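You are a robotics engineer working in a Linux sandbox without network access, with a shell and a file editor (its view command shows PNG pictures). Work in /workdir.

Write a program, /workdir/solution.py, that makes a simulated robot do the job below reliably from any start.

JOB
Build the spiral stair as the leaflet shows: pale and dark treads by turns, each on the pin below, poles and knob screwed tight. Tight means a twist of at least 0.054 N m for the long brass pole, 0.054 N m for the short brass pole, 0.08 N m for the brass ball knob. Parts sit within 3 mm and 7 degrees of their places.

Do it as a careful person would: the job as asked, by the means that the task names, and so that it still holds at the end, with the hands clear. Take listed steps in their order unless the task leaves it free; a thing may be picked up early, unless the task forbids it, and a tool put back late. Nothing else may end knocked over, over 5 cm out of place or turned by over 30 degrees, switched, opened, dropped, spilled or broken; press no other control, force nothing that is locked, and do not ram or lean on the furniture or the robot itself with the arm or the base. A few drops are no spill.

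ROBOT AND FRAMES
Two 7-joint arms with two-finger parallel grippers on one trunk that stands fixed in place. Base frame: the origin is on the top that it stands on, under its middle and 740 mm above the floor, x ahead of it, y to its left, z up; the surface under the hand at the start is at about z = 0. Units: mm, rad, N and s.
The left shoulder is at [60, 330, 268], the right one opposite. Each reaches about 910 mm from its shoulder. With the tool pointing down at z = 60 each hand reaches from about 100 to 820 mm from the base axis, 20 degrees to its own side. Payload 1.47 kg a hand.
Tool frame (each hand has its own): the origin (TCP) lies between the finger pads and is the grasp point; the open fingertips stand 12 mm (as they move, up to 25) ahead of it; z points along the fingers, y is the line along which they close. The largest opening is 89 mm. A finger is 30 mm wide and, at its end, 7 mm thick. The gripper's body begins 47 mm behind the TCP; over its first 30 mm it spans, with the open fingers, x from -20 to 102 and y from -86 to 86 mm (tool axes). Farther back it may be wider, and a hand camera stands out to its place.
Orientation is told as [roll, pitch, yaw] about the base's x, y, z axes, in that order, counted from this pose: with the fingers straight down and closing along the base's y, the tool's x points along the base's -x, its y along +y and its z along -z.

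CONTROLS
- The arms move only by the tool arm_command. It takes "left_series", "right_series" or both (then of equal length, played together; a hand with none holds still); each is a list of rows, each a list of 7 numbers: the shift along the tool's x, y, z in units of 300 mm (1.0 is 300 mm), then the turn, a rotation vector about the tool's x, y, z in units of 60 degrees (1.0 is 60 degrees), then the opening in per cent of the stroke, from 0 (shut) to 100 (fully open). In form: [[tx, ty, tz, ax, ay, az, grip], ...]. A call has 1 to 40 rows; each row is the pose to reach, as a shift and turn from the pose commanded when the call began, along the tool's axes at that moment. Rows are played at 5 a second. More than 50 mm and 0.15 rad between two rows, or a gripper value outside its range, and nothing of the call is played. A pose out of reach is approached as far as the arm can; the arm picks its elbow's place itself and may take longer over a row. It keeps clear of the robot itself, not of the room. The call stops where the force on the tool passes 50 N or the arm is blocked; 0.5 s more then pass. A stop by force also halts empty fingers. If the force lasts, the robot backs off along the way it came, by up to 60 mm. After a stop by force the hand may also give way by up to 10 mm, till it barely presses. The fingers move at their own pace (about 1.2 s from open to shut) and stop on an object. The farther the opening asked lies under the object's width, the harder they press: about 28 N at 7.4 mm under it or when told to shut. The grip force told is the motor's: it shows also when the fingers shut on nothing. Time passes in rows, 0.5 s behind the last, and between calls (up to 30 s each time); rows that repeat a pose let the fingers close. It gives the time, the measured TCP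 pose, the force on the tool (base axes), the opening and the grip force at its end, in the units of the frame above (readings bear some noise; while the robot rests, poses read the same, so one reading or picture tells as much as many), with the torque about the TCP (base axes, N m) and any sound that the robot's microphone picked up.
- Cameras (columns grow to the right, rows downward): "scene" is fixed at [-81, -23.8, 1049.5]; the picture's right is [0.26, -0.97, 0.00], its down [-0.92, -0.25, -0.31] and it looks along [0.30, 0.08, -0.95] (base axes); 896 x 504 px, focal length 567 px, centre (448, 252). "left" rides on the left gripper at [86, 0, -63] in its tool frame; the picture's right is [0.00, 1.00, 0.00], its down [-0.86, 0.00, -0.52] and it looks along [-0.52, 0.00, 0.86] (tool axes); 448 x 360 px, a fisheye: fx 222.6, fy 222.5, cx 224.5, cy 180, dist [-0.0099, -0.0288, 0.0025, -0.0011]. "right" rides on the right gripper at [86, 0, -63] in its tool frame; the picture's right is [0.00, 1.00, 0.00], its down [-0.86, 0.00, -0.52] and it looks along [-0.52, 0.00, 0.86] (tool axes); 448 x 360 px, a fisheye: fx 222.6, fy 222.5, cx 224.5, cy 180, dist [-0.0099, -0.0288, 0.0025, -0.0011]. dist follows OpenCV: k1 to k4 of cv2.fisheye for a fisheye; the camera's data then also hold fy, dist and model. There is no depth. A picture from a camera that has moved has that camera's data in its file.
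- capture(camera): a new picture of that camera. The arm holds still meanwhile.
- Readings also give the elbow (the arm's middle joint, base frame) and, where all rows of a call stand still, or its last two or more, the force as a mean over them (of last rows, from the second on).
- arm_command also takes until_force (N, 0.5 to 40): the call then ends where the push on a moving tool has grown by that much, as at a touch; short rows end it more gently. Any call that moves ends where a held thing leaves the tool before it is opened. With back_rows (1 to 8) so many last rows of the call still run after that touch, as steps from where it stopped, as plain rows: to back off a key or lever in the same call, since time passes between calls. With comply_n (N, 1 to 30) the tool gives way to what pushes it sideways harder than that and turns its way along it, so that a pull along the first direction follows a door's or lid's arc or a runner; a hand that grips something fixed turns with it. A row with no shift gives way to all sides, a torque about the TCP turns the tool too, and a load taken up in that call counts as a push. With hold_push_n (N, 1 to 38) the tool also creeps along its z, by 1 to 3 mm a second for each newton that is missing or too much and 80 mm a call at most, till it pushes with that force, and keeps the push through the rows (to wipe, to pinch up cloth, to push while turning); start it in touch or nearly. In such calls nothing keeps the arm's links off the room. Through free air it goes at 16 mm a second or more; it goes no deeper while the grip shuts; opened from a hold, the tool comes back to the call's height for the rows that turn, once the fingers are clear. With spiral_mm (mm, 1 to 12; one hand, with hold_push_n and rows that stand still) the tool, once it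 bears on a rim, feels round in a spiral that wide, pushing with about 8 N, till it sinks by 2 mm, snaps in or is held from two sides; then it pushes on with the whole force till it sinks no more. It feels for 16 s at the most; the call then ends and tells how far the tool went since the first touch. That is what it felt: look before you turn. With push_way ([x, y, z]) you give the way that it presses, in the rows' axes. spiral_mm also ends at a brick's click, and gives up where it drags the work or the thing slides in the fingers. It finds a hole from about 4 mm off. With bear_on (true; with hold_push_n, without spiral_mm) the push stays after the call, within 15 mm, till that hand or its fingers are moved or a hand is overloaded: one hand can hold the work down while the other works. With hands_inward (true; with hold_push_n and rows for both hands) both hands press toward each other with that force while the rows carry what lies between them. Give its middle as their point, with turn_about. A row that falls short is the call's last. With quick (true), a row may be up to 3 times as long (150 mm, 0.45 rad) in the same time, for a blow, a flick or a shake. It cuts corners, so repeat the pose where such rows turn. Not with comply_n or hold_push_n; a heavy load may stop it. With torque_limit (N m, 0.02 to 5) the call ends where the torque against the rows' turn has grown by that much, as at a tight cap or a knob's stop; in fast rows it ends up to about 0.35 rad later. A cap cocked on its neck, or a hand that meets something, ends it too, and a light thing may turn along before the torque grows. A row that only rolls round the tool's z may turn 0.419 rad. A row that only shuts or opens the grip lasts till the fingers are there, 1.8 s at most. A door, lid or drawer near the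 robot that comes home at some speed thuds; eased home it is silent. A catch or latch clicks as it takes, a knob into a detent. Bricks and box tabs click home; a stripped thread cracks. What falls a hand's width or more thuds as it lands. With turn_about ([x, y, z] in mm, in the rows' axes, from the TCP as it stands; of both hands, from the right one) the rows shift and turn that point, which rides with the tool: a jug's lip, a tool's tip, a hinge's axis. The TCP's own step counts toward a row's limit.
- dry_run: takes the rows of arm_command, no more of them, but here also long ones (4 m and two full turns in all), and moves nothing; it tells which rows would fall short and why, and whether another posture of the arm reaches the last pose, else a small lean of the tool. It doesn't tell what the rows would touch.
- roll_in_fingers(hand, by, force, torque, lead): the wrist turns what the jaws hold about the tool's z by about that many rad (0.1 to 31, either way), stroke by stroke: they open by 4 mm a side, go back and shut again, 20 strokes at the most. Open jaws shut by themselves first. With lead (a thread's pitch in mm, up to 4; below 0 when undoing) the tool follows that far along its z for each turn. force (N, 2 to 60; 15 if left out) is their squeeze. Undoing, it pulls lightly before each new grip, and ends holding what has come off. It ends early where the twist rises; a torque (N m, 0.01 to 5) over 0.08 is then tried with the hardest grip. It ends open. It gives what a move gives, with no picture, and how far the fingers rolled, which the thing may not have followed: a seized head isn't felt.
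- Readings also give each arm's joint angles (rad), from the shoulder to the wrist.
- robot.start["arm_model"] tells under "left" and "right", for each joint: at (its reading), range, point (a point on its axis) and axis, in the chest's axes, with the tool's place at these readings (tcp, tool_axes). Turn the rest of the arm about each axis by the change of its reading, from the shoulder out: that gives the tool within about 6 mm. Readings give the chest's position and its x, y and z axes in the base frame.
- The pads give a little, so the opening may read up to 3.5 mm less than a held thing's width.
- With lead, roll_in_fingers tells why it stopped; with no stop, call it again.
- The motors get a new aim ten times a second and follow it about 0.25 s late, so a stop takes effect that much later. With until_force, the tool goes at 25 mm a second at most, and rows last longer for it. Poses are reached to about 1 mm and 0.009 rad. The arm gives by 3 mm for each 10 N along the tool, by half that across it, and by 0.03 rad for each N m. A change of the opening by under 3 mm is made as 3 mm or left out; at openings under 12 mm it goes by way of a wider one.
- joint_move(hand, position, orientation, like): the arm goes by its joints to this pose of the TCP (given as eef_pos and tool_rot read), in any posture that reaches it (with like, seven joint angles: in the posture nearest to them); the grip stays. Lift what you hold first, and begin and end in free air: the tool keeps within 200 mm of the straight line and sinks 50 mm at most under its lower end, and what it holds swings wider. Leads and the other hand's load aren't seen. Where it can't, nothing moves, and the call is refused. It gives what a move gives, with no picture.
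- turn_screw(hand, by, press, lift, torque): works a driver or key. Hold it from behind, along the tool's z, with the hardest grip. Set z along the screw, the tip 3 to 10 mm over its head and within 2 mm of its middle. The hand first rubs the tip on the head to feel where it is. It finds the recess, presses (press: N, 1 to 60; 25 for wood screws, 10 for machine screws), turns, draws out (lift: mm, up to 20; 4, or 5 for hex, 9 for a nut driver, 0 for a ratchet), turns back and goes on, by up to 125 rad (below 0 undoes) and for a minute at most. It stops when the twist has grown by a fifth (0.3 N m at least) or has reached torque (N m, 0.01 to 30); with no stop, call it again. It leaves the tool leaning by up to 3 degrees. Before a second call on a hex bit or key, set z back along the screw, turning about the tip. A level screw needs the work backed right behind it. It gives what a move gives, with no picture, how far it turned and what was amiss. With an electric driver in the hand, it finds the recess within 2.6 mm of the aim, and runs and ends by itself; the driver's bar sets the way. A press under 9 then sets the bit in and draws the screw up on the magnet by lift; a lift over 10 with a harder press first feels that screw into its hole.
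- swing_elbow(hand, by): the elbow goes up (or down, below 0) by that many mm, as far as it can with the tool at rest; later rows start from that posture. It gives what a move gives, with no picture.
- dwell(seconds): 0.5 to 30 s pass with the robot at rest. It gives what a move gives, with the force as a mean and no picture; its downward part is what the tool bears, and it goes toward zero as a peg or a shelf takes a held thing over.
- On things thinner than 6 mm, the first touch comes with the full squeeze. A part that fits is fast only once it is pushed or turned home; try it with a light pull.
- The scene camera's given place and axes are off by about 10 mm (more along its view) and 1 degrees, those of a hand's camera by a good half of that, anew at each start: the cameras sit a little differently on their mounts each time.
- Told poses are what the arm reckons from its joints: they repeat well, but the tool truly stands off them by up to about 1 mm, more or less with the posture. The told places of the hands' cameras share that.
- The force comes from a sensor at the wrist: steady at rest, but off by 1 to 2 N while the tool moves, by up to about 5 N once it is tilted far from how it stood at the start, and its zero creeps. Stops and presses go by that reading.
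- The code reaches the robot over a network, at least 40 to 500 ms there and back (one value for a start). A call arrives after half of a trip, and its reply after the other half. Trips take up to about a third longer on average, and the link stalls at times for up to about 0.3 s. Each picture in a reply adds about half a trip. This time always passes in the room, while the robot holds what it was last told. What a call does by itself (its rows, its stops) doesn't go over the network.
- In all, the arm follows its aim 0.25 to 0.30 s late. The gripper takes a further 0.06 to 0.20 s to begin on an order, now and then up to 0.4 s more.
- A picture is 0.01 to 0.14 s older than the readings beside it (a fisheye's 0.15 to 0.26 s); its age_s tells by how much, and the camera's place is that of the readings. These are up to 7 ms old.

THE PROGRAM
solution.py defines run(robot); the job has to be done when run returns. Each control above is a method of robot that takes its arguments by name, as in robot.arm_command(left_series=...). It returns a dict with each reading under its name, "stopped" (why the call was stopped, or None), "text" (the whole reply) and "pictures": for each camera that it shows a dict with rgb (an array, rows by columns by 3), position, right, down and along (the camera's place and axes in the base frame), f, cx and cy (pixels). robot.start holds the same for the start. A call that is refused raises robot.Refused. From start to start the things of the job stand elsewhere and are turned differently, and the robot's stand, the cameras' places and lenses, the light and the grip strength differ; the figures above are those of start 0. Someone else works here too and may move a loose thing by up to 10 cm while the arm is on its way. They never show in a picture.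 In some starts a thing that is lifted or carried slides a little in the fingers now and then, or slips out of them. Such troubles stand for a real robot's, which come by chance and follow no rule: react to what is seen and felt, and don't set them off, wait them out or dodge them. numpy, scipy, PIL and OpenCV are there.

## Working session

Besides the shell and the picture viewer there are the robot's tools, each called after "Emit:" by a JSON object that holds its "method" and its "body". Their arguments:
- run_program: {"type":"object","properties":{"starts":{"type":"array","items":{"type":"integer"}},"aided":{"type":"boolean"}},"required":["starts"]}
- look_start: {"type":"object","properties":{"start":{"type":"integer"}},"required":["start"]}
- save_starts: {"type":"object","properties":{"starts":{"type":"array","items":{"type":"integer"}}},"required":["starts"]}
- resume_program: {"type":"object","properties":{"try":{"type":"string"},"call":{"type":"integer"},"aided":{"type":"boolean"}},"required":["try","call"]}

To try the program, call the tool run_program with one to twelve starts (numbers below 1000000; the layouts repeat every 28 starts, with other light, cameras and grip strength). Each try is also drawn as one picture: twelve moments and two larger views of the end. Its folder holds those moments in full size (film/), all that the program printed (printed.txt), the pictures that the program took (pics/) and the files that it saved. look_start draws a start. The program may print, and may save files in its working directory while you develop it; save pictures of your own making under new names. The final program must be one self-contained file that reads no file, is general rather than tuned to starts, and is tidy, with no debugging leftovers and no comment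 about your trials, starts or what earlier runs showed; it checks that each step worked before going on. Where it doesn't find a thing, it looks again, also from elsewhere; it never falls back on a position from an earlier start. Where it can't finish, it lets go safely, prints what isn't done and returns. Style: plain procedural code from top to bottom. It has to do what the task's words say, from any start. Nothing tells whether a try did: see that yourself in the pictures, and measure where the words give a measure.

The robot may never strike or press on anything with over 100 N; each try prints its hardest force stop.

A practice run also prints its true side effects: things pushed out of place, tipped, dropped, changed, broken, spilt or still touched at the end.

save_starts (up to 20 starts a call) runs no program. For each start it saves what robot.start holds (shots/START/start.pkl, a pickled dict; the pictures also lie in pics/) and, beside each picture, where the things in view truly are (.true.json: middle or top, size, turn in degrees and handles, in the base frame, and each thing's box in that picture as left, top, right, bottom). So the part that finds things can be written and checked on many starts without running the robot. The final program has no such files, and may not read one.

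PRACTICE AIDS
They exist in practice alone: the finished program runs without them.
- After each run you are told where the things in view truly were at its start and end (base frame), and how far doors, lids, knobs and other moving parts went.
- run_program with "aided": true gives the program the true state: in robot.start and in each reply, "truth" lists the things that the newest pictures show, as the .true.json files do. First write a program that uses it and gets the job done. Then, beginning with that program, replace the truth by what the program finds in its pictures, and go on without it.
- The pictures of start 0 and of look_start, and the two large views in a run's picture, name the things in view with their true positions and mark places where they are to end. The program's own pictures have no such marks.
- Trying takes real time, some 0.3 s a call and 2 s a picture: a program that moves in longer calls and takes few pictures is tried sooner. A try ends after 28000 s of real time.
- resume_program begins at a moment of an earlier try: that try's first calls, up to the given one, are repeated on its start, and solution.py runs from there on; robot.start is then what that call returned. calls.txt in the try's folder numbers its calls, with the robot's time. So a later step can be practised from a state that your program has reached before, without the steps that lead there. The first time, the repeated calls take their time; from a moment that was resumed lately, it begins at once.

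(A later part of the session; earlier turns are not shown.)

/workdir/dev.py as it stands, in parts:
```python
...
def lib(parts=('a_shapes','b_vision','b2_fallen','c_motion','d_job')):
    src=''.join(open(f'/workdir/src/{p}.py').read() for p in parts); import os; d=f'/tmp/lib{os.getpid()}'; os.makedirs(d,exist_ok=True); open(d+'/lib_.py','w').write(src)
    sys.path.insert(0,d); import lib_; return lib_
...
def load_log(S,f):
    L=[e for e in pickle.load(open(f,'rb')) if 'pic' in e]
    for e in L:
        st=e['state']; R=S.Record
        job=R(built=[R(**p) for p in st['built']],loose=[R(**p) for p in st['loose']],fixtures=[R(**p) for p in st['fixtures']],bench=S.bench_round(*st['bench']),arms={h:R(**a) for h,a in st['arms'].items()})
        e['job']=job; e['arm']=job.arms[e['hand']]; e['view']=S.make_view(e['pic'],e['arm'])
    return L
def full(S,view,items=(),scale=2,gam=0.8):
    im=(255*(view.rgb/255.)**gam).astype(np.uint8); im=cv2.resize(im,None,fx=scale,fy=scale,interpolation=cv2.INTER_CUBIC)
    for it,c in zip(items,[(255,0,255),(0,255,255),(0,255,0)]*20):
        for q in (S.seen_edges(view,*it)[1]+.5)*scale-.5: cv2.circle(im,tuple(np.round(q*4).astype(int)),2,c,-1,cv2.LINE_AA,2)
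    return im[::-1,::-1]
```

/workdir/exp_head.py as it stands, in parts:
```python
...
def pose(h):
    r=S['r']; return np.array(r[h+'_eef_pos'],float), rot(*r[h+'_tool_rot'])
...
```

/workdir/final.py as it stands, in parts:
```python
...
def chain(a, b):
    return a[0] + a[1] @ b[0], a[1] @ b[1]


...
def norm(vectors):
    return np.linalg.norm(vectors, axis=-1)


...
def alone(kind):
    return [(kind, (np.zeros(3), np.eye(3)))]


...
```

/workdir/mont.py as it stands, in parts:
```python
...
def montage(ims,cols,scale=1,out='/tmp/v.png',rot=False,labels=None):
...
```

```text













































































































































































































































































































































































































































































































































































































































































































































































































































































































































































































































































































































































































































































































































































































































































































































































































































































































































































































































































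

































































































































































































































































































































































































































































































































































































































































END calls 942 real 1362 left 3

start 27: the program ran to its end; ended at 1763 s after 664 calls; force stops 0; side effects: none; picture: runs/027_start27/film.png
truly, at the start (base frame, mm): pale maple tread middle [157.0, -232.0, 37.0], turned 154.0 degrees; dark walnut tread middle [168.0, 116.0, 32.0], turned 92.0 degrees; pale maple tread middle [361.0, -122.0, 42.0], turned -15.0 degrees; dark walnut tread middle [464.0, 280.0, 42.0], turned -81.0 degrees; pale maple tread middle [476.0, 135.0, 42.0], turned -53.0 degrees; dark walnut tread middle [185.0, -129.0, 39.0], turned -91.0 degrees; pale maple tread middle [256.0, 278.0, 42.0], turned -15.0 degrees; dark walnut tread middle [288.0, -235.0, 42.0], turned 20.0 degrees; pale maple tread middle [466.0, -46.0, 42.0], turned -73.0 degrees; dark walnut tread middle [361.0, 278.0, 42.0], turned -15.0 degrees; pale maple tread middle [332.0, 170.0, 42.0], turned 45.0 degrees; railed landing middle [479.0, -246.0, 45.0], turned 167.0 degrees; long brass pole middle [438.0, 365.0, 74.0], turned 90.0 degrees; short brass pole middle [382.0, 365.0, 58.0], turned 90.0 degrees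; brass ball knob middle [264.0, 357.0, 21.0], turned -154.0 degrees; stair leaflet middle [639.0, 20.0, 133.0], turned -90.0 degrees
truly, at the end (base frame, mm): pale maple tread middle [353.0, 5.0, 172.0], turned -59.0 degrees; dark walnut tread middle [309.0, -7.0, 122.0], turned -149.0 degrees; pale maple tread middle [297.0, 5.0, 105.0], turned -180.0 degrees; dark walnut tread middle [357.0, 21.0, 189.0], turned -29.0 degrees; pale maple tread middle [325.0, -12.0, 139.0], turned -119.0 degrees; dark walnut tread middle [293.0, 21.0, 88.0], turned 150.0 degrees; pale maple tread middle [325.0, 53.0, 240.0], turned 62.0 degrees; dark walnut tread middle [341.0, 49.0, 223.0], turned 32.0 degrees; pale maple tread middle [297.0, 37.0, 71.0], turned 119.0 degrees; dark walnut tread middle [341.0, -7.0, 156.0], turned -89.0 degrees; pale maple tread middle [352.0, 37.0, 206.0], turned 2.0 degrees; railed landing middle [295.0, 48.0, 259.0], turned 92.0 degrees; short brass pole middle [325.0, 20.0, 206.0], turned 84.0 degrees; brass ball knob middle [325.0, 20.0, 261.0], turned 164.0 degrees; teal t-shirt middle [303.0, 545.0, 34.0], its own corners (two of the hem, then the upper outer ends) [[372.0, 545.0, 2.0], [316.0, 545.0, 1.0], [275.0, 639.0, 1.0], [362.0, 463.0, 5.0]], the middle of its top edge [212.0, 550.0, 2.0], 21% lying open; yellow duster middle [384.0, -495.0, 16.0], its own corners [[398.0, -522.0, 1.0], [309.0, -489.0, 1.0], [392.0, -546.0, 21.0], [520.0, -530.0, 1.0]], 28% lying open
































































































































































































































































































































































































































































































































































































































































































































































































































































































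




































































































































































































































































































































































































































































































































































































































































































































































































































































































































































































































































































































































































































































































































































































































































































































































































































































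END calls 664 real 1376 left 0
```

```bash
cd /workdir; for s in 0 15 2 27; do echo "== $s"; grep . runs/027_start$s/printed.txt | grep -v -E "^  \[[0-9]+\] (feel|line_up|see_load|pick_up|check_seated|choose)|is on" | cut -c1-330; done
```

```text
== 0
  [56] take_stock True 12v 17s stair [324.4, 19.4, 10.0] y0.2 l0.0 tre0.83P tre0.81P tre0.81P tre0.80D tre0.76P tre0.74P tre0.72D tre0.72P tre0.70D lan0.70 tre0.67D tre0.64D lon0.53 sho0.43 kno0.62/l81
    79 roll_in_fingers ['time: 207.8', 'fingers rolled: 1.902', 'strokes: 3', 'stopped: the twist at the wrist rose to the torque asked for'] [324.3, 20.1, 148.7] [323.7, -372.0, 249.9]
tread 7: it is no longer where it was
  [315] take_stock True 9v 16s stair [325.0, 19.2, 10.0] y0.7 l0.0 tre0.86P tre0.82P tre0.79D tre0.72P lan0.70 tre0.66D sho0.49 kno0.66/l81
    367 roll_in_fingers ['time: 789.9', 'fingers rolled: 1.833', 'strokes: 3', 'stopped: the twist at the wrist rose to the torque asked for'] [324.1, 20.4, 234.1] [323.2, -372.2, 250.1]
    547 arm_command ['time: 1121.9', 'stopped in row 5 (right hand): the held thing left the tool; the commanded pose is now the measured one'] [324.2, 428.1, 250.3] [474.2, -180.7, 113.9]
landing: the landing slipped out of the fingers
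  [592] take_stock True 9v 16s stair [324.7, 20.9, 10.0] y1.0 l0.0 lan0.72 kno0.61/l81
    687 roll_in_fingers ['time: 1548.3', 'fingers rolled: 5.603', 'strokes: 4', 'stopped: the twist at the wrist rose to the torque asked for'] [324.6, 20.8, 277.2] [323.6, -372.1, 249.8]
calls 691 real 1387 robot 1555.0
END calls 691 real 1387 left 0
== 15
  [56] take_stock True 12v 16s stair [324.7, 19.8, 10.0] y0.1 l0.0 tre0.87P tre0.87P tre0.80D tre0.80D tre0.78D tre0.74P tre0.74P tre0.74D tre0.71D tre0.70P lan0.66 tre0.57P lon0.60 sho0.56 kno0.79
    69 arm_command ['time: 118.2', 'stopped in row 5 (left hand): the held thing left the tool; the commanded pose is now the measured one'] [438.1, 365.2, 194.4] [325.1, -387.6, 249.7]
long pole: the long pole slipped out of the fingers
  [107] find_fallen long pole at [438.0, 365.0]: none
  [107] take_stock False 9v 19s stair [325.0, 20.0, 10.0] y-0.2 l0.0 tre0.88P tre0.86D tre0.81D tre0.76P tre0.76P tre0.72D tre0.71P tre0.70D lan0.67 tre0.64D tre0.64P tre0.57P sho0.63 kno0.84
  [131] find_fallen long pole at [438.0, 365.0]: none
  [131] find_fallen long pole at [431.0, 13.0]: none
  [131] find_fallen long pole at [231.0, 13.0]: none
  [131] find_fallen long pole at [431.0, 203.0]: none
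  [131] find_fallen long pole at [231.0, 203.0]: none
  [131] find_fallen long pole at [431.0, -177.0]: none
  [131] find_fallen long pole at [231.0, -177.0]: none
  [131] find_fallen long pole at [431.0, 393.0]: none
  [131] find_fallen long pole at [231.0, 393.0]: none
  [131] find_fallen long pole at [431.0, -367.0]: none
  [131] find_fallen long pole at [231.0, -367.0]: none
  [131] take_stock False 15v 64s stair [326.3, 20.2, 10.0] y0.2 l0.0 tre0.87P tre0.83D tre0.83D tre0.81D tre0.74P tre0.73P tre0.73D tre0.71P tre0.68D tre0.67P tre0.66P lan0.66 sho0.62 kno0.85
  [155] find_fallen long pole at [438.0, 365.0]: none
  [155] find_fallen long pole at [431.0, 13.0]: none
  [155] find_fallen long pole at [231.0, 13.0]: none
  [155] find_fallen long pole at [431.0, 203.0]: none
  [155] find_fallen long pole at [231.0, 203.0]: none
  [155] find_fallen long pole at [431.0, -177.0]: none
  [155] find_fallen long pole at [231.0, -177.0]: none
  [155] find_fallen long pole at [431.0, 393.0]: none
  [155] find_fallen long pole at [231.0, 393.0]: none
  [155] find_fallen long pole at [431.0, -367.0]: none
  [155] find_fallen long pole at [231.0, -367.0]: none
  [155] take_stock False 21v 67s stair [326.3, 20.2, 10.0] y0.2 l0.0 tre0.90P tre0.85P tre0.84D tre0.83D tre0.82D tre0.80P tre0.76P tre0.75D tre0.70P tre0.68D tre0.66P lan0.64 sho0.64 kno0.85
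long pole: it is not to be seen
  [179] take_stock True 6v 12s stair [325.3, 20.4, 10.0] y-0.3 l0.0 tre0.88P tre0.82D tre0.75P tre0.73P tre0.73P tre0.73D tre0.71D tre0.68D tre0.66D tre0.66P lan0.65 tre0.57P lon0.61 sho0.53 kno0.78
    196 roll_in_fingers ['time: 461.2', 'fingers rolled: 1.92', 'strokes: 3', 'stopped: the twist at the wrist rose to the torque asked for'] [325.1, 19.7, 148.5] [325.6, -387.2, 249.9]
    331 arm_command ['time: 719.2', 'stopped in row 4 (left hand): the held thing left the tool; the commanded pose is now the measured one'] [497.4, 70.1, 109.8] [325.5, -387.1, 249.6]
tread 5: the tread slipped out of the fingers
  [373] take_stock True 9v 15s stair [325.1, 19.6, 10.0] y0.5 l0.0 tre0.90P tre0.89P tre0.83D tre0.80D tre0.72D lan0.67 tre0.66P tre0.58P sho0.59 kno0.82
    482 roll_in_fingers ['time: 1071.8', 'fingers rolled: 1.92', 'strokes: 3', 'stopped: the twist at the wrist rose to the torque asked for'] [324.9, 20.3, 235.7] [325.8, -387.4, 250.1]
tread 10: it is no longer where it was
  [613] take_stock True 9v 18s stair [324.6, 19.8, 10.0] y0.3 l0.0 tre0.84D lan0.66 tre0.56P kno0.81
    657 arm_command ['time: 1404.1', 'stopped in row 10 (right hand): the held thing left the tool; the commanded pose is now the measured one'] [325.4, 413.4, 250.2] [312.4, -235.1, 91.1]
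tread 11: the tread slipped out of the fingers
  [697] take_stock True 9v 20s stair [325.1, 19.9, 10.0] y0.4 l0.0 tre0.85P lan0.72 kno0.77
    767 roll_in_fingers ['time: 1760.2', 'fingers rolled: 5.166', 'strokes: 4', 'stopped: the twist at the wrist rose to the torque asked for'] [324.7, 19.7, 277.6] [325.9, -387.6, 250.0]
calls 771 real 1545 robot 1766.8
END calls 771 real 1545 left 0
== 2
  [51] take_stock True 12v 16s stair [325.4, -79.4, 10.0] y0.2 l0.0 tre0.89P tre0.84P tre0.82P tre0.80D tre0.77P tre0.77P tre0.75D lan0.73 tre0.73P tre0.72D tre0.71D tre0.66D lon0.55 sho0.51 kno0.72/l81
    73 roll_in_fingers ['time: 202.2', 'fingers rolled: 1.518', 'strokes: 3', 'stopped: the twist at the wrist rose to the torque asked for'] [322.8, -81.8, 151.0] [330.7, -471.3, 250.2]
    320 roll_in_fingers ['time: 714.1', 'fingers rolled: 1.937', 'strokes: 3', 'stopped: the twist at the wrist rose to the torque asked for'] [322.6, -81.2, 234.9] [330.9, -471.7, 249.9]
    529 roll_in_fingers ['time: 1235.0', 'fingers rolled: 5.428', 'strokes: 4', 'stopped: the twist at the wrist rose to the torque asked for'] [322.2, -81.9, 276.5] [330.6, -471.6, 249.6]
calls 533 real 1206 robot 1242.8
END calls 533 real 1206 left 0
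== 27
  [61] take_stock True 12v 17s stair [324.8, 19.9, 10.0] y0.1 l0.0 tre0.88P tre0.87P tre0.84P tre0.80D tre0.80D tre0.79D tre0.78P tre0.75D tre0.73P tre0.70D lan0.68 tre0.56P lon0.63 sho0.54 kno0.73/l81
    82 roll_in_fingers ['time: 240.6', 'fingers rolled: 18.378', 'strokes: 8', 'stopped: the twist at the wrist rose to the torque asked for'] [324.8, 20.2, 148.4] [336.6, -372.1, 250.0]
tread 1: it is no longer where it was
  [132] take_stock True 9v 12s stair [324.2, 20.0, 10.0] y-0.0 l0.0 tre0.90P tre0.88P tre0.84P tre0.82P tre0.81D tre0.81D tre0.81P tre0.79D lan0.73 tre0.68D tre0.67D tre0.54P sho0.55 kno0.73/l81
    412 roll_in_fingers ['time: 1048.8', 'fingers rolled: 1.815', 'strokes: 3', 'stopped: the twist at the wrist rose to the torque asked for'] [324.6, 21.1, 234.0] [336.7, -372.7, 249.8]
    660 roll_in_fingers ['time: 1754.3', 'fingers rolled: 5.585', 'strokes: 4', 'stopped: the twist at the wrist rose to the torque asked for'] [324.5, 19.4, 277.8] [336.3, -372.5, 249.7]
calls 664 real 1376 robot 1762.5
END calls 664 real 1376 left 0
```

```bash
cd /workdir; for s in 5 8 18 11; do echo "== $s"; grep . runs/027_start$s/printed.txt | grep -v -E "^  \[[0-9]+\] (feel|line_up|see_load|pick_up|check_seated|choose)|is on|: none" | sed -E 's/(tre0...[PD] )+/T /g' | cut -c1-250; done
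```

```text
== 5
  [52] take_stock True 12v 16s stair [326.1, -179.6, 10.0] y0.1 l0.0 T lan0.69 T lon0.58 sho0.54 kno0.79/l81
    77 roll_in_fingers ['time: 212.0', 'fingers rolled: 1.885', 'strokes: 4', 'stopped: the twist at the wrist rose to the torque asked for'] [325.7, -178.8, 147.4] [329.8, -579.2, 250.0]
    181 arm_command ['time: 401.8', 'stopped in row 5 (left hand): the held thing left the tool; the commanded pose is now the measured one'] [321.6, -319.4, 115.0] [330.2, -578.9, 250.1]
tread 3: the tread slipped out of the fingers
  [220] take_stock True 9v 15s stair [323.9, -178.4, 10.0] y0.4 l0.0 T lan0.71 T sho0.53 kno0.74/l81
    330 arm_command ['time: 655.4', 'stopped in row 6 (left hand): the held thing left the tool; the commanded pose is now the measured one'] [315.6, 69.5, 114.5] [330.0, -579.0, 249.9]
tread 6: the tread slipped out of the fingers
  [369] take_stock True 9v 16s stair [325.2, -179.0, 10.0] y0.6 l0.0 T lan0.70 T sho0.56 kno0.80/l81
    435 arm_command ['time: 839.6', 'stopped in row 4 (left hand): the held thing left the tool; the commanded pose is now the measured one'] [259.6, 1.1, 110.3] [330.5, -579.6, 250.2]
tread 7: the tread slipped out of the fingers
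  [474] take_stock True 9v 17s stair [325.4, -178.6, 10.0] y0.6 l0.0 T lan0.69 T sho0.52 kno0.78/l81
    526 roll_in_fingers ['time: 1075.2', 'fingers rolled: 2.304', 'strokes: 3', 'stopped: the twist at the wrist rose to the torque asked for'] [324.6, -179.2, 234.8] [330.5, -579.4, 250.2]
knob: no clear way for the left arm
knob: no clear way for the left arm
knob: no clear way for the left arm
knob: no clear way for the left arm
knob: no clear way for the left arm
knob: no clear way for the left arm
knob: no clear way for the left arm
knob: no clear way for the left arm
knob: no clear way for the left arm
knob: no clear way for the left arm
Stopping: too many tries at the knob went wrong. Not done: knob.
the left hand is not clear: no clear way for the left arm
calls 736 real 1145 robot 1479.3
END calls 736 real 1145 left 1
== 8
  [51] take_stock True 12v 16s stair [325.4, -80.4, 10.0] y-0.2 l0.0 T lan0.70 lon0.60 sho0.50 kno0.81/l81
    74 roll_in_fingers ['time: 215.7', 'fingers rolled: 1.955', 'strokes: 3', 'stopped: the twist at the wrist rose to the torque asked for'] [324.1, -80.2, 148.7] [329.9, -482.6, 250.1]
    352 roll_in_fingers ['time: 850.3', 'fingers rolled: 1.868', 'strokes: 3', 'stopped: the twist at the wrist rose to the torque asked for'] [324.1, -80.5, 235.0] [330.1, -482.4, 250.2]
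    430 arm_command ['time: 1007.7', 'heard: thud, thud', 'stopped in row 8 (right hand): the held thing left the tool; the commanded pose is now the measured one'] [330.2, 316.6, 249.8] [264.1, -421.6, 319.9]
    SOUND 430 arm_command ['heard: thud, thud']
tread 10: the tread slipped out of the fingers
tread 10: no clear way for the right arm
tread 10: no clear way for the right arm
tread 10: no clear way for the right arm
tread 10: no clear way for the right arm
tread 10: no clear way for the right arm
tread 10: no clear way for the right arm
tread 10: no clear way for the right arm
tread 10: no clear way for the right arm
tread 10: no clear way for the right arm
Stopping: too many tries at the tread 10 went wrong. Not done: tread 10, tread 11, landing, knob.
the right hand is not clear: no clear way for the right arm
calls 648 real 923 robot None
END calls 648 real 924 left 4
== 18
  [55] take_stock True 12v 16s stair [325.2, 20.7, 10.0] y0.2 l0.0 T lan0.58 T lon0.55 sho0.49 kno0.60/l81
    77 roll_in_fingers ['time: 224.2', 'fingers rolled: 2.217', 'strokes: 3', 'stopped: the twist at the wrist rose to the torque asked for'] [324.6, 21.5, 148.1] [325.8, -376.5, 250.0]
tread 6: it is no longer where it was
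  [313] take_stock True 9v 15s stair [324.3, 20.9, 10.0] y0.5 l0.0 T lan0.69 T sho0.54 kno0.59/l81
    404 roll_in_fingers ['time: 951.5', 'fingers rolled: 1.833', 'strokes: 3', 'stopped: the twist at the wrist rose to the torque asked for'] [324.0, 21.2, 234.7] [325.8, -376.8, 249.9]
tread 11: something is in the fingers' way
  [555] take_stock True 7v 14s stair [324.3, 20.9, 10.0] y-0.1 l0.0 lan0.61 T kno0.61/l81
tread 11: something is in the fingers' way
  [600] take_stock True 7v 15s stair [324.5, 20.8, 10.0] y-0.2 l0.0 lan0.62 T kno0.58/l81
tread 11: something is in the fingers' way
  [645] take_stock True 7v 15s stair [324.3, 20.8, 10.0] y-0.1 l0.0 lan0.61 T kno0.60/l81
tread 11: something is in the fingers' way
  [688] take_stock True 7v 16s stair [324.6, 21.0, 10.0] y0.1 l0.0 lan0.62 T kno0.61/l81
tread 11: something is in the fingers' way
  [731] take_stock True 7v 15s stair [324.3, 20.8, 10.0] y0.0 l0.0 lan0.63 T kno0.62/l81
tread 11: something is in the fingers' way
  [774] take_stock True 7v 16s stair [324.3, 21.0, 10.0] y0.0 l0.0 lan0.60 T kno0.63/l81
tread 11: something is in the fingers' way
  [817] take_stock True 7v 15s stair [324.5, 20.9, 10.0] y0.0 l0.0 lan0.63 T kno0.62/l81
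tread 11: something is in the fingers' way
  [862] take_stock True 7v 15s stair [324.4, 20.9, 10.0] y0.1 l0.0 lan0.61 T kno0.60/l81
tread 11: something is in the fingers' way
  [905] take_stock True 7v 14s stair [324.4, 20.9, 10.0] y0.1 l0.0 lan0.61 T kno0.62/l81
    939 arm_command ['time: 2047.8', 'stopped in row 5 (right hand): the held thing left the tool; the commanded pose is now the measured one'] [326.4, 423.2, 250.2] [261.3, -225.7, 115.0]
tread 11: the tread slipped out of the fingers
Stopping: too many tries at the tread 11 went wrong. Not done: tread 11, landing, knob.
calls 942 real 1362 robot 2053.2
END calls 942 real 1362 left 3
== 11
  [52] take_stock True 12v 15s stair [274.6, -30.4, 10.0] y0.7 l0.0 T lan0.61 lon0.59 sho0.45 kno0.78/l81
    65 arm_command ['time: 102.5', 'stopped in row 5 (left hand): the held thing left the tool; the commanded pose is now the measured one'] [386.4, 315.4, 193.5] [283.9, -427.7, 250.0]
long pole: the long pole slipped out of the fingers
  [103] take_stock False 9v 19s stair [274.7, -29.8, 10.0] y0.1 l0.0 T lan0.63 sho0.62 kno0.79/l81
  [127] take_stock False 15v 63s stair [274.9, -29.6, 10.0] y0.0 l0.0 T lan0.61 sho0.61 kno0.78/l81
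  [151] take_stock False 21v 68s stair [274.9, -29.6, 10.0] y0.0 l0.0 T lan0.68 sho0.59 kno0.78/l81
long pole: it is not to be seen
  [175] take_stock True 6v 11s stair [274.7, -29.9, 10.0] y0.1 l0.0 T lan0.62 lon0.56 sho0.46 kno0.72/l81
    193 roll_in_fingers ['time: 424.8', 'fingers rolled: 1.92', 'strokes: 3', 'stopped: the twist at the wrist rose to the torque asked for'] [274.3, -29.4, 149.1] [283.8, -427.8, 250.1]
    282 arm_command ['time: 583.1', 'heard: thud', 'stopped in row 3 (right hand): the held thing left the tool; the commanded pose is now the measured one'] [283.7, 372.3, 250.1] [435.3, -199.6, 198.5]
    SOUND 282 arm_command ['heard: thud']
tread 3: the tread slipped out of the fingers
  [323] take_stock True 9v 12s stair [274.2, -30.2, 10.0] y1.0 l0.0 T lan0.69 sho0.49 kno0.75/l81
    529 roll_in_fingers ['time: 1085.9', 'fingers rolled: 1.902', 'strokes: 3', 'stopped: the twist at the wrist rose to the torque asked for'] [274.5, -28.8, 235.4] [283.7, -427.3, 250.2]
    611 joint_move ['time: 1237.7', 'stopped (right hand): the held thing left the tool; the commanded pose is now the measured one'] [283.8, 372.2, 250.1] [223.8, -299.0, 129.9]
tread 9: the tread slipped out of the fingers
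  [653] take_stock True 9v 15s stair [274.8, -29.8, 10.0] y1.1 l0.0 T lan0.70 kno0.72/l81
knob: it is not in the fingers
  [852] take_stock True 9v 13s stair [275.2, -29.1, 10.0] y1.0 l0.0 kno0.78/l81
knob: it is not in the fingers
  [901] take_stock True 9v 13s stair [275.1, -29.1, 10.0] y1.2 l0.0 kno0.75/l81
knob: it is not in the fingers
  [953] take_stock True 9v 15s stair [275.0, -29.1, 10.0] y1.3 l0.0 kno0.80/l81
knob: it is not in the fingers
  [1001] take_stock True 9v 13s stair [275.1, -29.1, 10.0] y1.4 l0.0 kno0.79/l81
knob: it is not in the fingers
  [1053] take_stock True 9v 12s stair [275.1, -28.9, 10.0] y1.6 l0.0 kno0.80/l81
knob: it is not in the fingers
  [1101] take_stock True 9v 15s stair [275.4, -28.6, 10.0] y1.6 l0.0 kno0.79/l81
knob: it is not in the fingers
  [1153] take_stock True 9v 14s stair [274.9, -29.0, 10.0] y2.1 l0.0 kno0.80/l81
knob: it is not in the fingers
  [1202] take_stock True 9v 13s stair [275.1, -28.7, 10.0] y1.9 l0.0 kno0.79/l81
knob: it is not in the fingers
  [1254] take_stock True 9v 15s stair [274.8, -28.9, 10.0] y2.4 l0.0 kno0.79/l81
knob: it is not in the fingers
Stopping: too many tries at the knob went wrong. Not done: knob.
calls 1268 real 1862 robot 2389.5
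END calls 1268 real 1862 left 1
```

View /workdir/runs/027_start2/film.png

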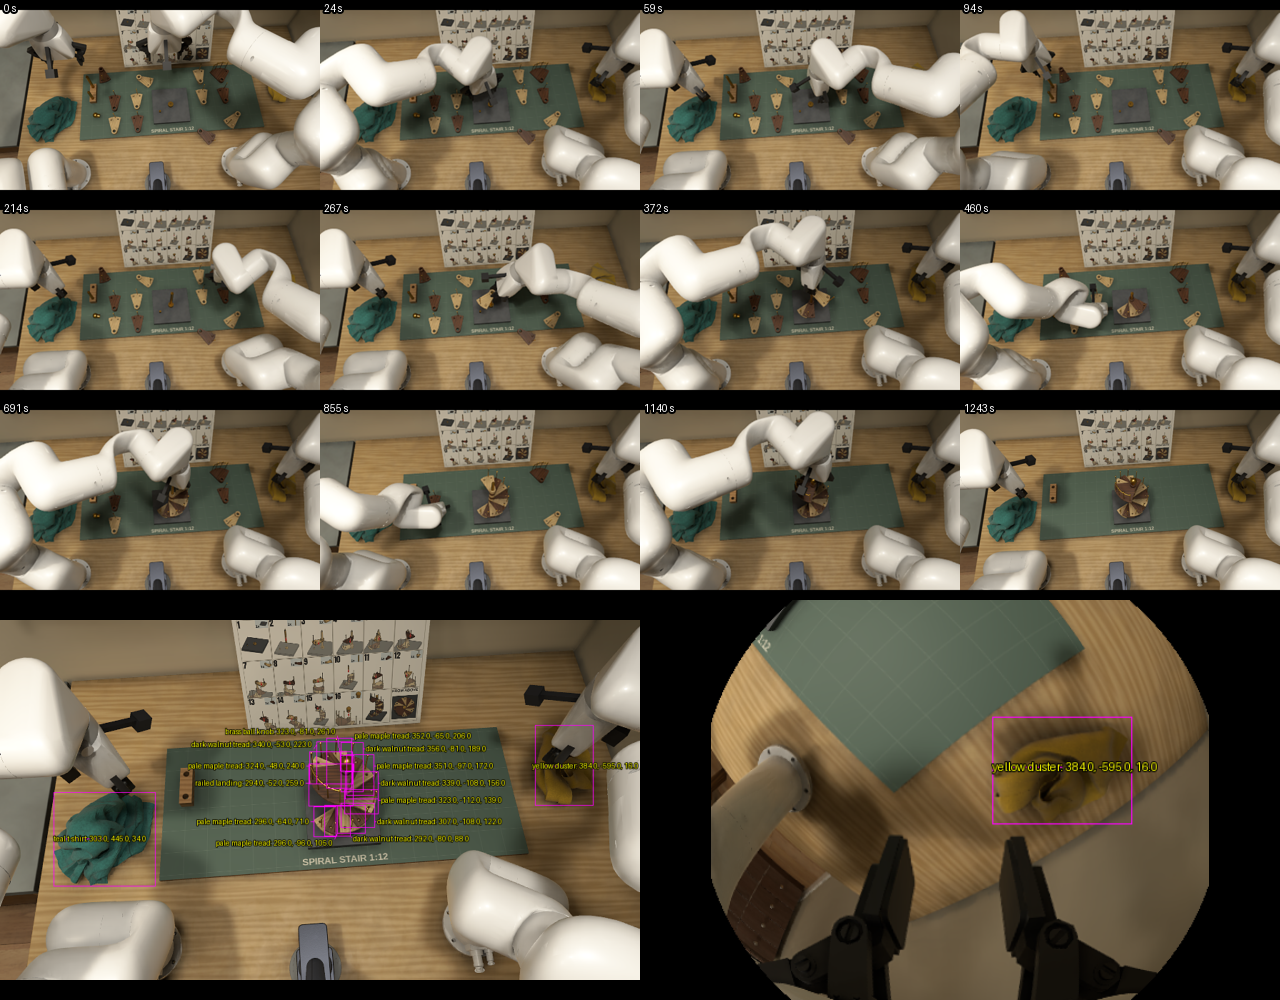

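```bash
cd /workdir; grep . runs/027_start2/printed.txt | tail -22 | cut -c1-200; tail -9 runs/027_start2/calls.txt | cut -c1-200; ls runs/027_start2 runs/027_start2/film
```

```text
  [462] feel True off [0.1, 0.4, 2.8] F[-0.9, 0.0, 1.7] w23.7
  [465] check_seated q0.88 d[-0.5, -0.1, -0.3] r[-1.2, 0.0, 0.1]
landing is on
  [465] choose knob: [299.1, 231.8, 19.0] y76.6 l81.0 0.6s left y180 l58 w24 to [285.7, 168.5, 10.0] y45.0 l0.0 > left y-0 l0 w24
  [476] pick_up [297.3, 234.1, 19.0] y78.1 l81.0 q0.67 w23.2
  [480] see_load q0.67/0.72 d[-2.4, 0.4, -1.0] r[0.0, -5.4, 0.0] w23.2
  [483] feel True off [0.2, -0.2, 4.6] F[-1.0, 0.2, 0.8] w23.2
  [497] pick_up [288.0, 168.7, 8.7] y45.5 l0.2 q0.66 w23.2
  [501] see_load q0.67/0.67 d[-1.6, -0.8, -0.5] r[-0.1, 0.2, -0.0] w23.2
  [501] line_up stair [322.3, -81.1, 10.0] y-0.3 l0.0 axis [321.4, -79.7, 244.0] tool [319.7, -78.8, 277.3] y0.3 l179.8
  [505] feel True off [0.3, -0.5, 6.6] F[-0.6, 0.3, 1.1] w23.2
  [508] feel True off [-0.2, -0.0, 6.5] F[-0.4, 0.1, 0.8] w23.2
  [511] feel True off [0.4, -0.2, 6.4] F[-0.3, 0.8, 0.6] w23.2
  [514] feel True off [-0.2, 0.1, 6.3] F[-0.4, 0.1, 0.9] w23.2
  [517] feel True off [0.4, 0.3, 6.6] F[-0.3, 0.2, 0.9] w23.2
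  [520] feel True off [-0.7, -0.2, 6.5] F[-0.5, 0.4, 0.8] w23.2
  [523] feel True off [-0.1, 0.3, 6.5] F[-0.5, 0.4, 1.0] w23.2
  [526] feel False off [0.6, -1.5, 3.7] F[2.0, -4.2, 3.4] w23.2
    529 roll_in_fingers ['time: 1235.0', 'fingers rolled: 5.428', 'strokes: 4', 'stopped: the twist at the wrist rose to the torque asked for'] [322.2, -81.9, 276.5] [330.6, -471.6, 249.6]
knob is on
calls 533 real 1206 robot 1242.8
END calls 533 real 1206 left 0
525 1077.4 s arm_command
526 1080.0 s arm_command
527 1139.6 s roll_in_fingers
528 1199.4 s roll_in_fingers
529 1235.0 s roll_in_fingers
530 1236.4 s arm_command
531 1238.2 s arm_command
532 1240.9 s joint_move
533 1242.8 s arm_command
runs/027_start2:
calls.txt
film
film.png
log.pkl
pics
printed.txt
solution.py

runs/027_start2/film:
00_0s.png
01_24s.png
02_59s.png
03_94s.png
04_214s.png
05_267s.png
06_372s.png
07_460s.png
08_691s.png
09_855s.png
10_1140s.png
11_1243s.png
```

```bash
cd /workdir; grep . runs/027_start5/printed.txt | tail -22 | head -10 | cut -c1-200; tail -14 runs/027_start5/calls.txt | tr '\n' ';'; echo; grep . runs/027_start8/printed.txt | tail -24 | head -12| cut -c1-200; python - <<'E'
import pickle,numpy as np
for r in ('027_start5','027_start8'):
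    L=pickle.load(open(f'runs/{r}/log.pkl','rb')); e=L[-1]; print(r,e['n'],e['where'])
    for h,a in e['state']['arms'].items(): print(h,np.round(a['pose'][0]),np.round(a['q'],2),a['held'])
E
```

```text
  [700] feel False off [0.1, -0.3, 0.1] F[-0.2, 0.6, -0.2] w23.6
  [703] feel True off [0.6, -0.1, 3.6] F[-0.7, 1.2, 0.9] w23.6
  [706] check_seated q0.67 d[0.9, -0.5, -0.1] r[-0.7, -0.0, 1.1]
landing is on
  [706] choose knob: [308.6, 193.9, 19.0] y-57.5 l81.0 0.6s left y180 l53 w24 to [285.2, 75.9, 10.0] y-0.0 l0.0 > left y-0 l0 w24
  [716] pick_up [308.0, 194.8, 19.0] y-56.5 l81.0 q0.61 w23.2
  [721] see_load q0.63/0.68 d[-3.5, 1.8, -2.1] r[0.1, -11.3, 0.2] w23.2
  [724] feel True off [0.4, -0.5, 7.5] F[-0.1, -0.8, 0.0] w23.2
knob: no clear way for the left arm
knob: no clear way for the left arm
723 1428.3 s arm_command;724 1430.5 s arm_command;725 1432.1 s arm_command;726 1433.9 s arm_command;727 1436.1 s arm_command;728 1438.1 s arm_command;729 1444.4 s arm_command;730 1450.4 s arm_command;731 1456.1 s arm_command;732 1461.2 s arm_command;733 1466.0 s arm_command;734 1470.6 s arm_command;735 1475.1 s arm_command;736 1479.3 s arm_command;
  [397] feel True off [0.2, 0.1, 3.8] F[-0.1, 0.5, 1.6] w23.5
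  [400] check_seated q0.81 d[0.5, 0.6, 0.1] r[1.8, -1.9, -0.3]
tread 9 is on
  [400] choose tread 10: [291.5, -336.0, 10.5] y11.1 l0.1 1.0s right y-165 l0 w24 to [271.3, -409.3, 10.0] y-0.0 l0.0 > right y-120 l26 w24
  [412] pick_up [290.5, -336.5, 9.1] y10.6 l0.6 q0.84 w24.0
  [415] see_load q0.80/0.80 d[0.1, 0.9, -0.7] r[-0.7, 0.2, -0.8] w24.0
  [418] feel True off [0.1, -0.1, 5.4] F[0.3, 0.1, 0.1] w24.0
  [429] pick_up [272.0, -408.9, 8.9] y-0.0 l0.8 q0.85 w23.5
    430 arm_command ['time: 1007.7', 'heard: thud, thud', 'stopped in row 8 (right hand): the held thing left the tool; the commanded pose is now the measured one'] [330.2, 316.6, 249.8] [264.1, -421.
    SOUND 430 arm_command ['heard: thud, thud']
tread 10: the tread slipped out of the fingers
tread 10: no clear way for the right arm
027_start5 721 ['do_step', 'do_step', 'try_step', 'put_down', 'look']
right [ 330. -580.  250.] [-0.7  -0.36 -0.04  2.34 -0.01  1.16 -1.61] None
left [270.  76. 115.] [ 1.25 -0.29  0.09  2.88 -1.36  0.89  2.45] knob
027_start8 648 ['do_step', 'do_step', 'survey', 'tour', 'look']
right [ 325. -456.  304.] [-0.58 -0.5  -0.05  2.28  0.22  1.54 -2.22] None
left [330. 317. 250.] [ 0.06 -0.73 -0.01  2.6  -0.    1.28 -0.82] None
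```

```bash
cd /workdir; grep . runs/027_start18/printed.txt | sed -n '/tread 10 is on/,$p' | grep -v take_stock | cut -c1-200 | head -24;  grep . runs/027_start18/printed.txt | tail -12 | cut -c1-200; echo; grep . runs/027_start11/printed.txt | sed -n '/landing is on/,$p' | grep -v take_stock | cut -c1-200 | head -14;  grep . runs/027_start11/printed.txt | tail -7 | cut -c1-200
```

```text
tread 10 is on
  [513] choose tread 11: [186.9, -216.1, 0.4] y179.5 l0.7 1.3s right y-65 l40 w24 to [237.0, -183.3, 10.0] y-0.0 l0.0 > left y165 l26 w24
  [520] feel True off [0.2, 0.6, 4.8] F[-0.2, -0.3, 1.8] w40.1
tread 11: something is in the fingers' way
  [555] choose tread 11: [185.2, -215.7, -0.1] y-179.7 l0.4 1.3s right y-65 l40 w24 to [237.0, -183.3, 10.0] y-0.0 l0.0 > left y165 l26 w24
  [566] feel True off [0.0, 0.7, 5.1] F[-0.8, -0.2, 2.2] w40.1
tread 11: something is in the fingers' way
  [600] choose tread 11: [183.7, -215.3, -0.2] y-178.8 l0.5 1.4s right y-65 l40 w24 to [237.0, -183.3, 10.0] y-0.0 l0.0 > left y165 l26 w24
  [611] feel True off [0.1, 0.3, 4.9] F[-0.5, -0.2, 2.1] w40.1
tread 11: something is in the fingers' way
  [645] choose tread 11: [183.1, -215.1, 0.0] y-178.1 l0.5 1.2s right y135 l40 w24 to [237.0, -183.3, 10.0] y-0.0 l0.0 > left y165 l26 w24
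  [655] feel True off [0.8, 0.0, 6.1] F[0.4, -0.5, -0.4] w39.4
tread 11: something is in the fingers' way
  [688] choose tread 11: [183.2, -215.0, -0.6] y-178.1 l0.6 1.3s right y135 l40 w24 to [237.0, -183.3, 10.0] y-0.0 l0.0 > left y165 l26 w24
  [698] feel True off [0.6, 0.2, 6.2] F[0.3, -0.4, -0.2] w40.5
tread 11: something is in the fingers' way
  [731] choose tread 11: [183.0, -215.1, -0.6] y-178.2 l0.5 1.2s right y135 l40 w24 to [237.0, -183.3, 10.0] y-0.0 l0.0 > left y165 l26 w24
  [741] feel True off [0.4, 0.2, 6.0] F[0.4, -0.3, -0.6] w40.5
tread 11: something is in the fingers' way
  [774] choose tread 11: [182.9, -215.1, -0.5] y-178.2 l0.7 1.3s right y135 l40 w24 to [237.0, -183.3, 10.0] y-0.0 l0.0 > left y165 l26 w24
  [784] feel True off [0.9, -0.1, 6.0] F[0.4, -0.2, -1.1] w39.4
tread 11: something is in the fingers' way
  [817] choose tread 11: [183.1, -215.2, -0.3] y-178.3 l0.6 1.4s right y-65 l40 w24 to [237.0, -183.3, 10.0] y-0.0 l0.0 > left y165 l26 w24
  [828] feel True off [0.0, 0.8, 5.4] F[-0.6, -0.3, 1.2] w40.5
tread 11: something is in the fingers' way
  [905] take_stock True 7v 14s stair [324.4, 20.9, 10.0] y0.1 l0.0 lan0.61 tre0.59P kno0.62/l81
  [905] choose tread 11: [182.2, -215.0, -1.2] y-177.6 l0.7 0.8s right y-85 l22 w24 to [258.2, -210.9, 10.0] y45.0 l0.0 > right y-120 l26 w24
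  [916] feel True off [0.3, 0.7, 3.9] F[-0.2, -0.7, 1.0] w40.5
  [919] pick_up [182.1, -214.3, -0.8] y-177.7 l0.5 q0.73 w23.5
  [926] see_load q0.86/0.86 d[1.6, 0.2, 0.5] r[0.3, 0.1, -0.0] w23.5
  [929] feel True off [0.3, -0.6, 5.5] F[0.5, -0.6, -0.9] w23.5
    939 arm_command ['time: 2047.8', 'stopped in row 5 (right hand): the held thing left the tool; the commanded pose is now the measured one'] [326.4, 423.2, 250.2] [261.3, -225.7, 115.0]
tread 11: the tread slipped out of the fingers
Stopping: too many tries at the tread 11 went wrong. Not done: tread 11, landing, knob.
calls 942 real 1362 robot 2053.2
END calls 942 real 1362 left 3

landing is on
  [800] choose knob: [286.7, 321.7, 19.0] y-158.6 l81.0 7.7s left y15 l68 w24 to [229.0, 227.3, 19.0] y-0.0 l81.0 > left y180 l53 w24 to [298.9, 182.3, 10.0] y45.0 l0.0 > left y-0 l0 w24
knob: it is not in the fingers
  [852] choose knob: [285.0, 322.1, 19.0] y-157.8 l81.0 6.9s left y-165 l96 w24 to [229.0, 227.3, 19.0] y-0.0 l81.0 > left y180 l53 w24 to [298.9, 182.3, 10.0] y45.0 l0.0 > left y-0 l0 w24
  [862] feel True off [0.3, 0.4, 0.7] F[1.0, -1.9, 1.1] w39.6
knob: it is not in the fingers
  [901] choose knob: [283.3, 322.0, 19.0] y-159.3 l81.0 6.9s left y15 l68 w24 to [229.0, 227.3, 19.0] y-0.0 l81.0 > left y180 l53 w24 to [298.9, 182.3, 10.0] y45.0 l0.0 > left y-0 l0 w24
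knob: it is not in the fingers
  [953] choose knob: [281.4, 322.0, 19.0] y-159.2 l81.0 7.0s left y-165 l96 w24 to [229.0, 227.3, 19.0] y-0.0 l81.0 > left y180 l53 w24 to [298.9, 182.3, 10.0] y45.0 l0.0 > left y-0 l0 w24
knob: it is not in the fingers
  [1001] choose knob: [279.7, 322.5, 19.0] y-158.4 l81.0 6.9s left y15 l68 w24 to [229.0, 227.3, 19.0] y-0.0 l81.0 > left y180 l53 w24 to [298.9, 182.3, 10.0] y45.0 l0.0 > left y-0 l0 w24
knob: it is not in the fingers
  [1053] choose knob: [278.3, 322.8, 19.0] y-157.8 l81.0 7.3s left y-165 l96 w24 to [229.0, 227.3, 19.0] y-0.0 l81.0 > left y180 l53 w24 to [298.9, 182.3, 10.0] y45.0 l0.0 > left y-0 l0 w24
knob: it is not in the fingers
knob: it is not in the fingers
  [1254] take_stock True 9v 15s stair [274.8, -28.9, 10.0] y2.4 l0.0 kno0.79/l81
  [1254] choose knob: [271.4, 323.8, 19.0] y-158.9 l81.0 6.8s left y-165 l96 w24 to [229.0, 227.3, 19.0] y-0.0 l81.0 > left y180 l53 w24 to [298.9, 182.3, 10.0] y45.0 l0.0 > left y-0 l0 w24
knob: it is not in the fingers
Stopping: too many tries at the knob went wrong. Not done: knob.
calls 1268 real 1862 robot 2389.5
END calls 1268 real 1862 left 1
```

```bash
cd /workdir; cat > show.py <<'E'
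"""show.py run n1 n2 ... : the logged views with what the program believed next"""
import sys; sys.path.insert(0,'/workdir')
from dev import *
S=lib(); from lib_ import *
def tt(e): return e['truth']['things'] if isinstance(e['truth'],dict) else (e['truth'] or [])
ims=[];lab=[]
for spec in sys.argv[1:]:
    r,ns=spec.split(':'); L=load_log(S,f'/workdir/runs/{r}/log.pkl')
    for n in ns.split(','):
        e=min(L,key=lambda e:abs(e['n']-int(n))); job=e['job']; arm=e['arm']; v=e['view']
        items=[(alone(p.kind),p.pose) for p in job.loose if norm(p.pose[0][:2]-arm.pose[0][:2])<120 and p.kind!=arm.held]
        if arm.held: items=[(alone(arm.held),chain(arm.pose,arm.in_hand))]
        im=full(S,v,items,scale=3); im=im[150:750,372:972]; ims.append(np.ascontiguousarray(im)); lab.append(f"{r[-7:]} {e['n']} {e['where'][-2]}")
        print(r,e['n'],e['where'][-2],np.round(arm.pose[0]),[(t['name'][:9],t['centre'],t['yaw'],t['tilt']) for t in tt(e) if 'tilt' in t and norm(np.array(t['centre'][:2])-arm.pose[0][:2])<70][:3])
montage(ims,3,0.75 if len(ims)>2 else 1,labels=lab)
E
python - <<'E'
import pickle
for r,lo in (('027_start18',505),('027_start11',790),('027_start5',705)):
    L=pickle.load(open(f'/workdir/runs/{r}/log.pkl','rb')); print(r,[(e['n'],e['where'][-2]) for e in L if 'pic' in e and e['n']>lo and 'tour' not in e['where']][:12])
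E
```

```text
027_start18 [(513, 'mount'), (517, 'pick_up'), (563, 'pick_up'), (608, 'pick_up'), (652, 'pick_up'), (695, 'pick_up'), (738, 'pick_up'), (781, 'pick_up'), (825, 'pick_up'), (869, 'pick_up'), (913, 'pick_up'), (926, 'put_down')]
027_start11 [(800, 'mount'), (807, 'pick_up'), (859, 'pick_up'), (909, 'pick_up'), (960, 'pick_up'), (1009, 'pick_up'), (1060, 'pick_up'), (1109, 'pick_up'), (1160, 'pick_up'), (1210, 'pick_up'), (1261, 'pick_up')]
027_start5 [(706, 'mount'), (711, 'pick_up'), (721, 'put_down')]
```

```bash
cd /workdir; python show.py 027_start18:517,652 027_start11:807,859 027_start5:711,721
```

```text
027_start18 517 pick_up [ 182. -204.  109.] [('pale mapl', [159.0, -231.0, 32.0], 179.0, 0)]
027_start18 652 pick_up [ 194. -224.  108.] [('pale mapl', [157.0, -232.0, 32.0], -178.0, 0)]
027_start11 807 pick_up [270. 307. 113.] [('brass bal', [272.0, 315.0, 21.0], 74.0, 81)]
027_start11 859 pick_up [272. 325. 113.] [('brass bal', [271.0, 316.0, 21.0], 74.0, 81)]
027_start5 711 pick_up [324. 171. 112.] [('brass bal', [316.0, 183.0, 21.0], 176.0, 81)]
027_start5 721 put_down [270.  76. 115.] [('brass bal', [285.0, 74.0, 99.0], -167.0, 2)]
```

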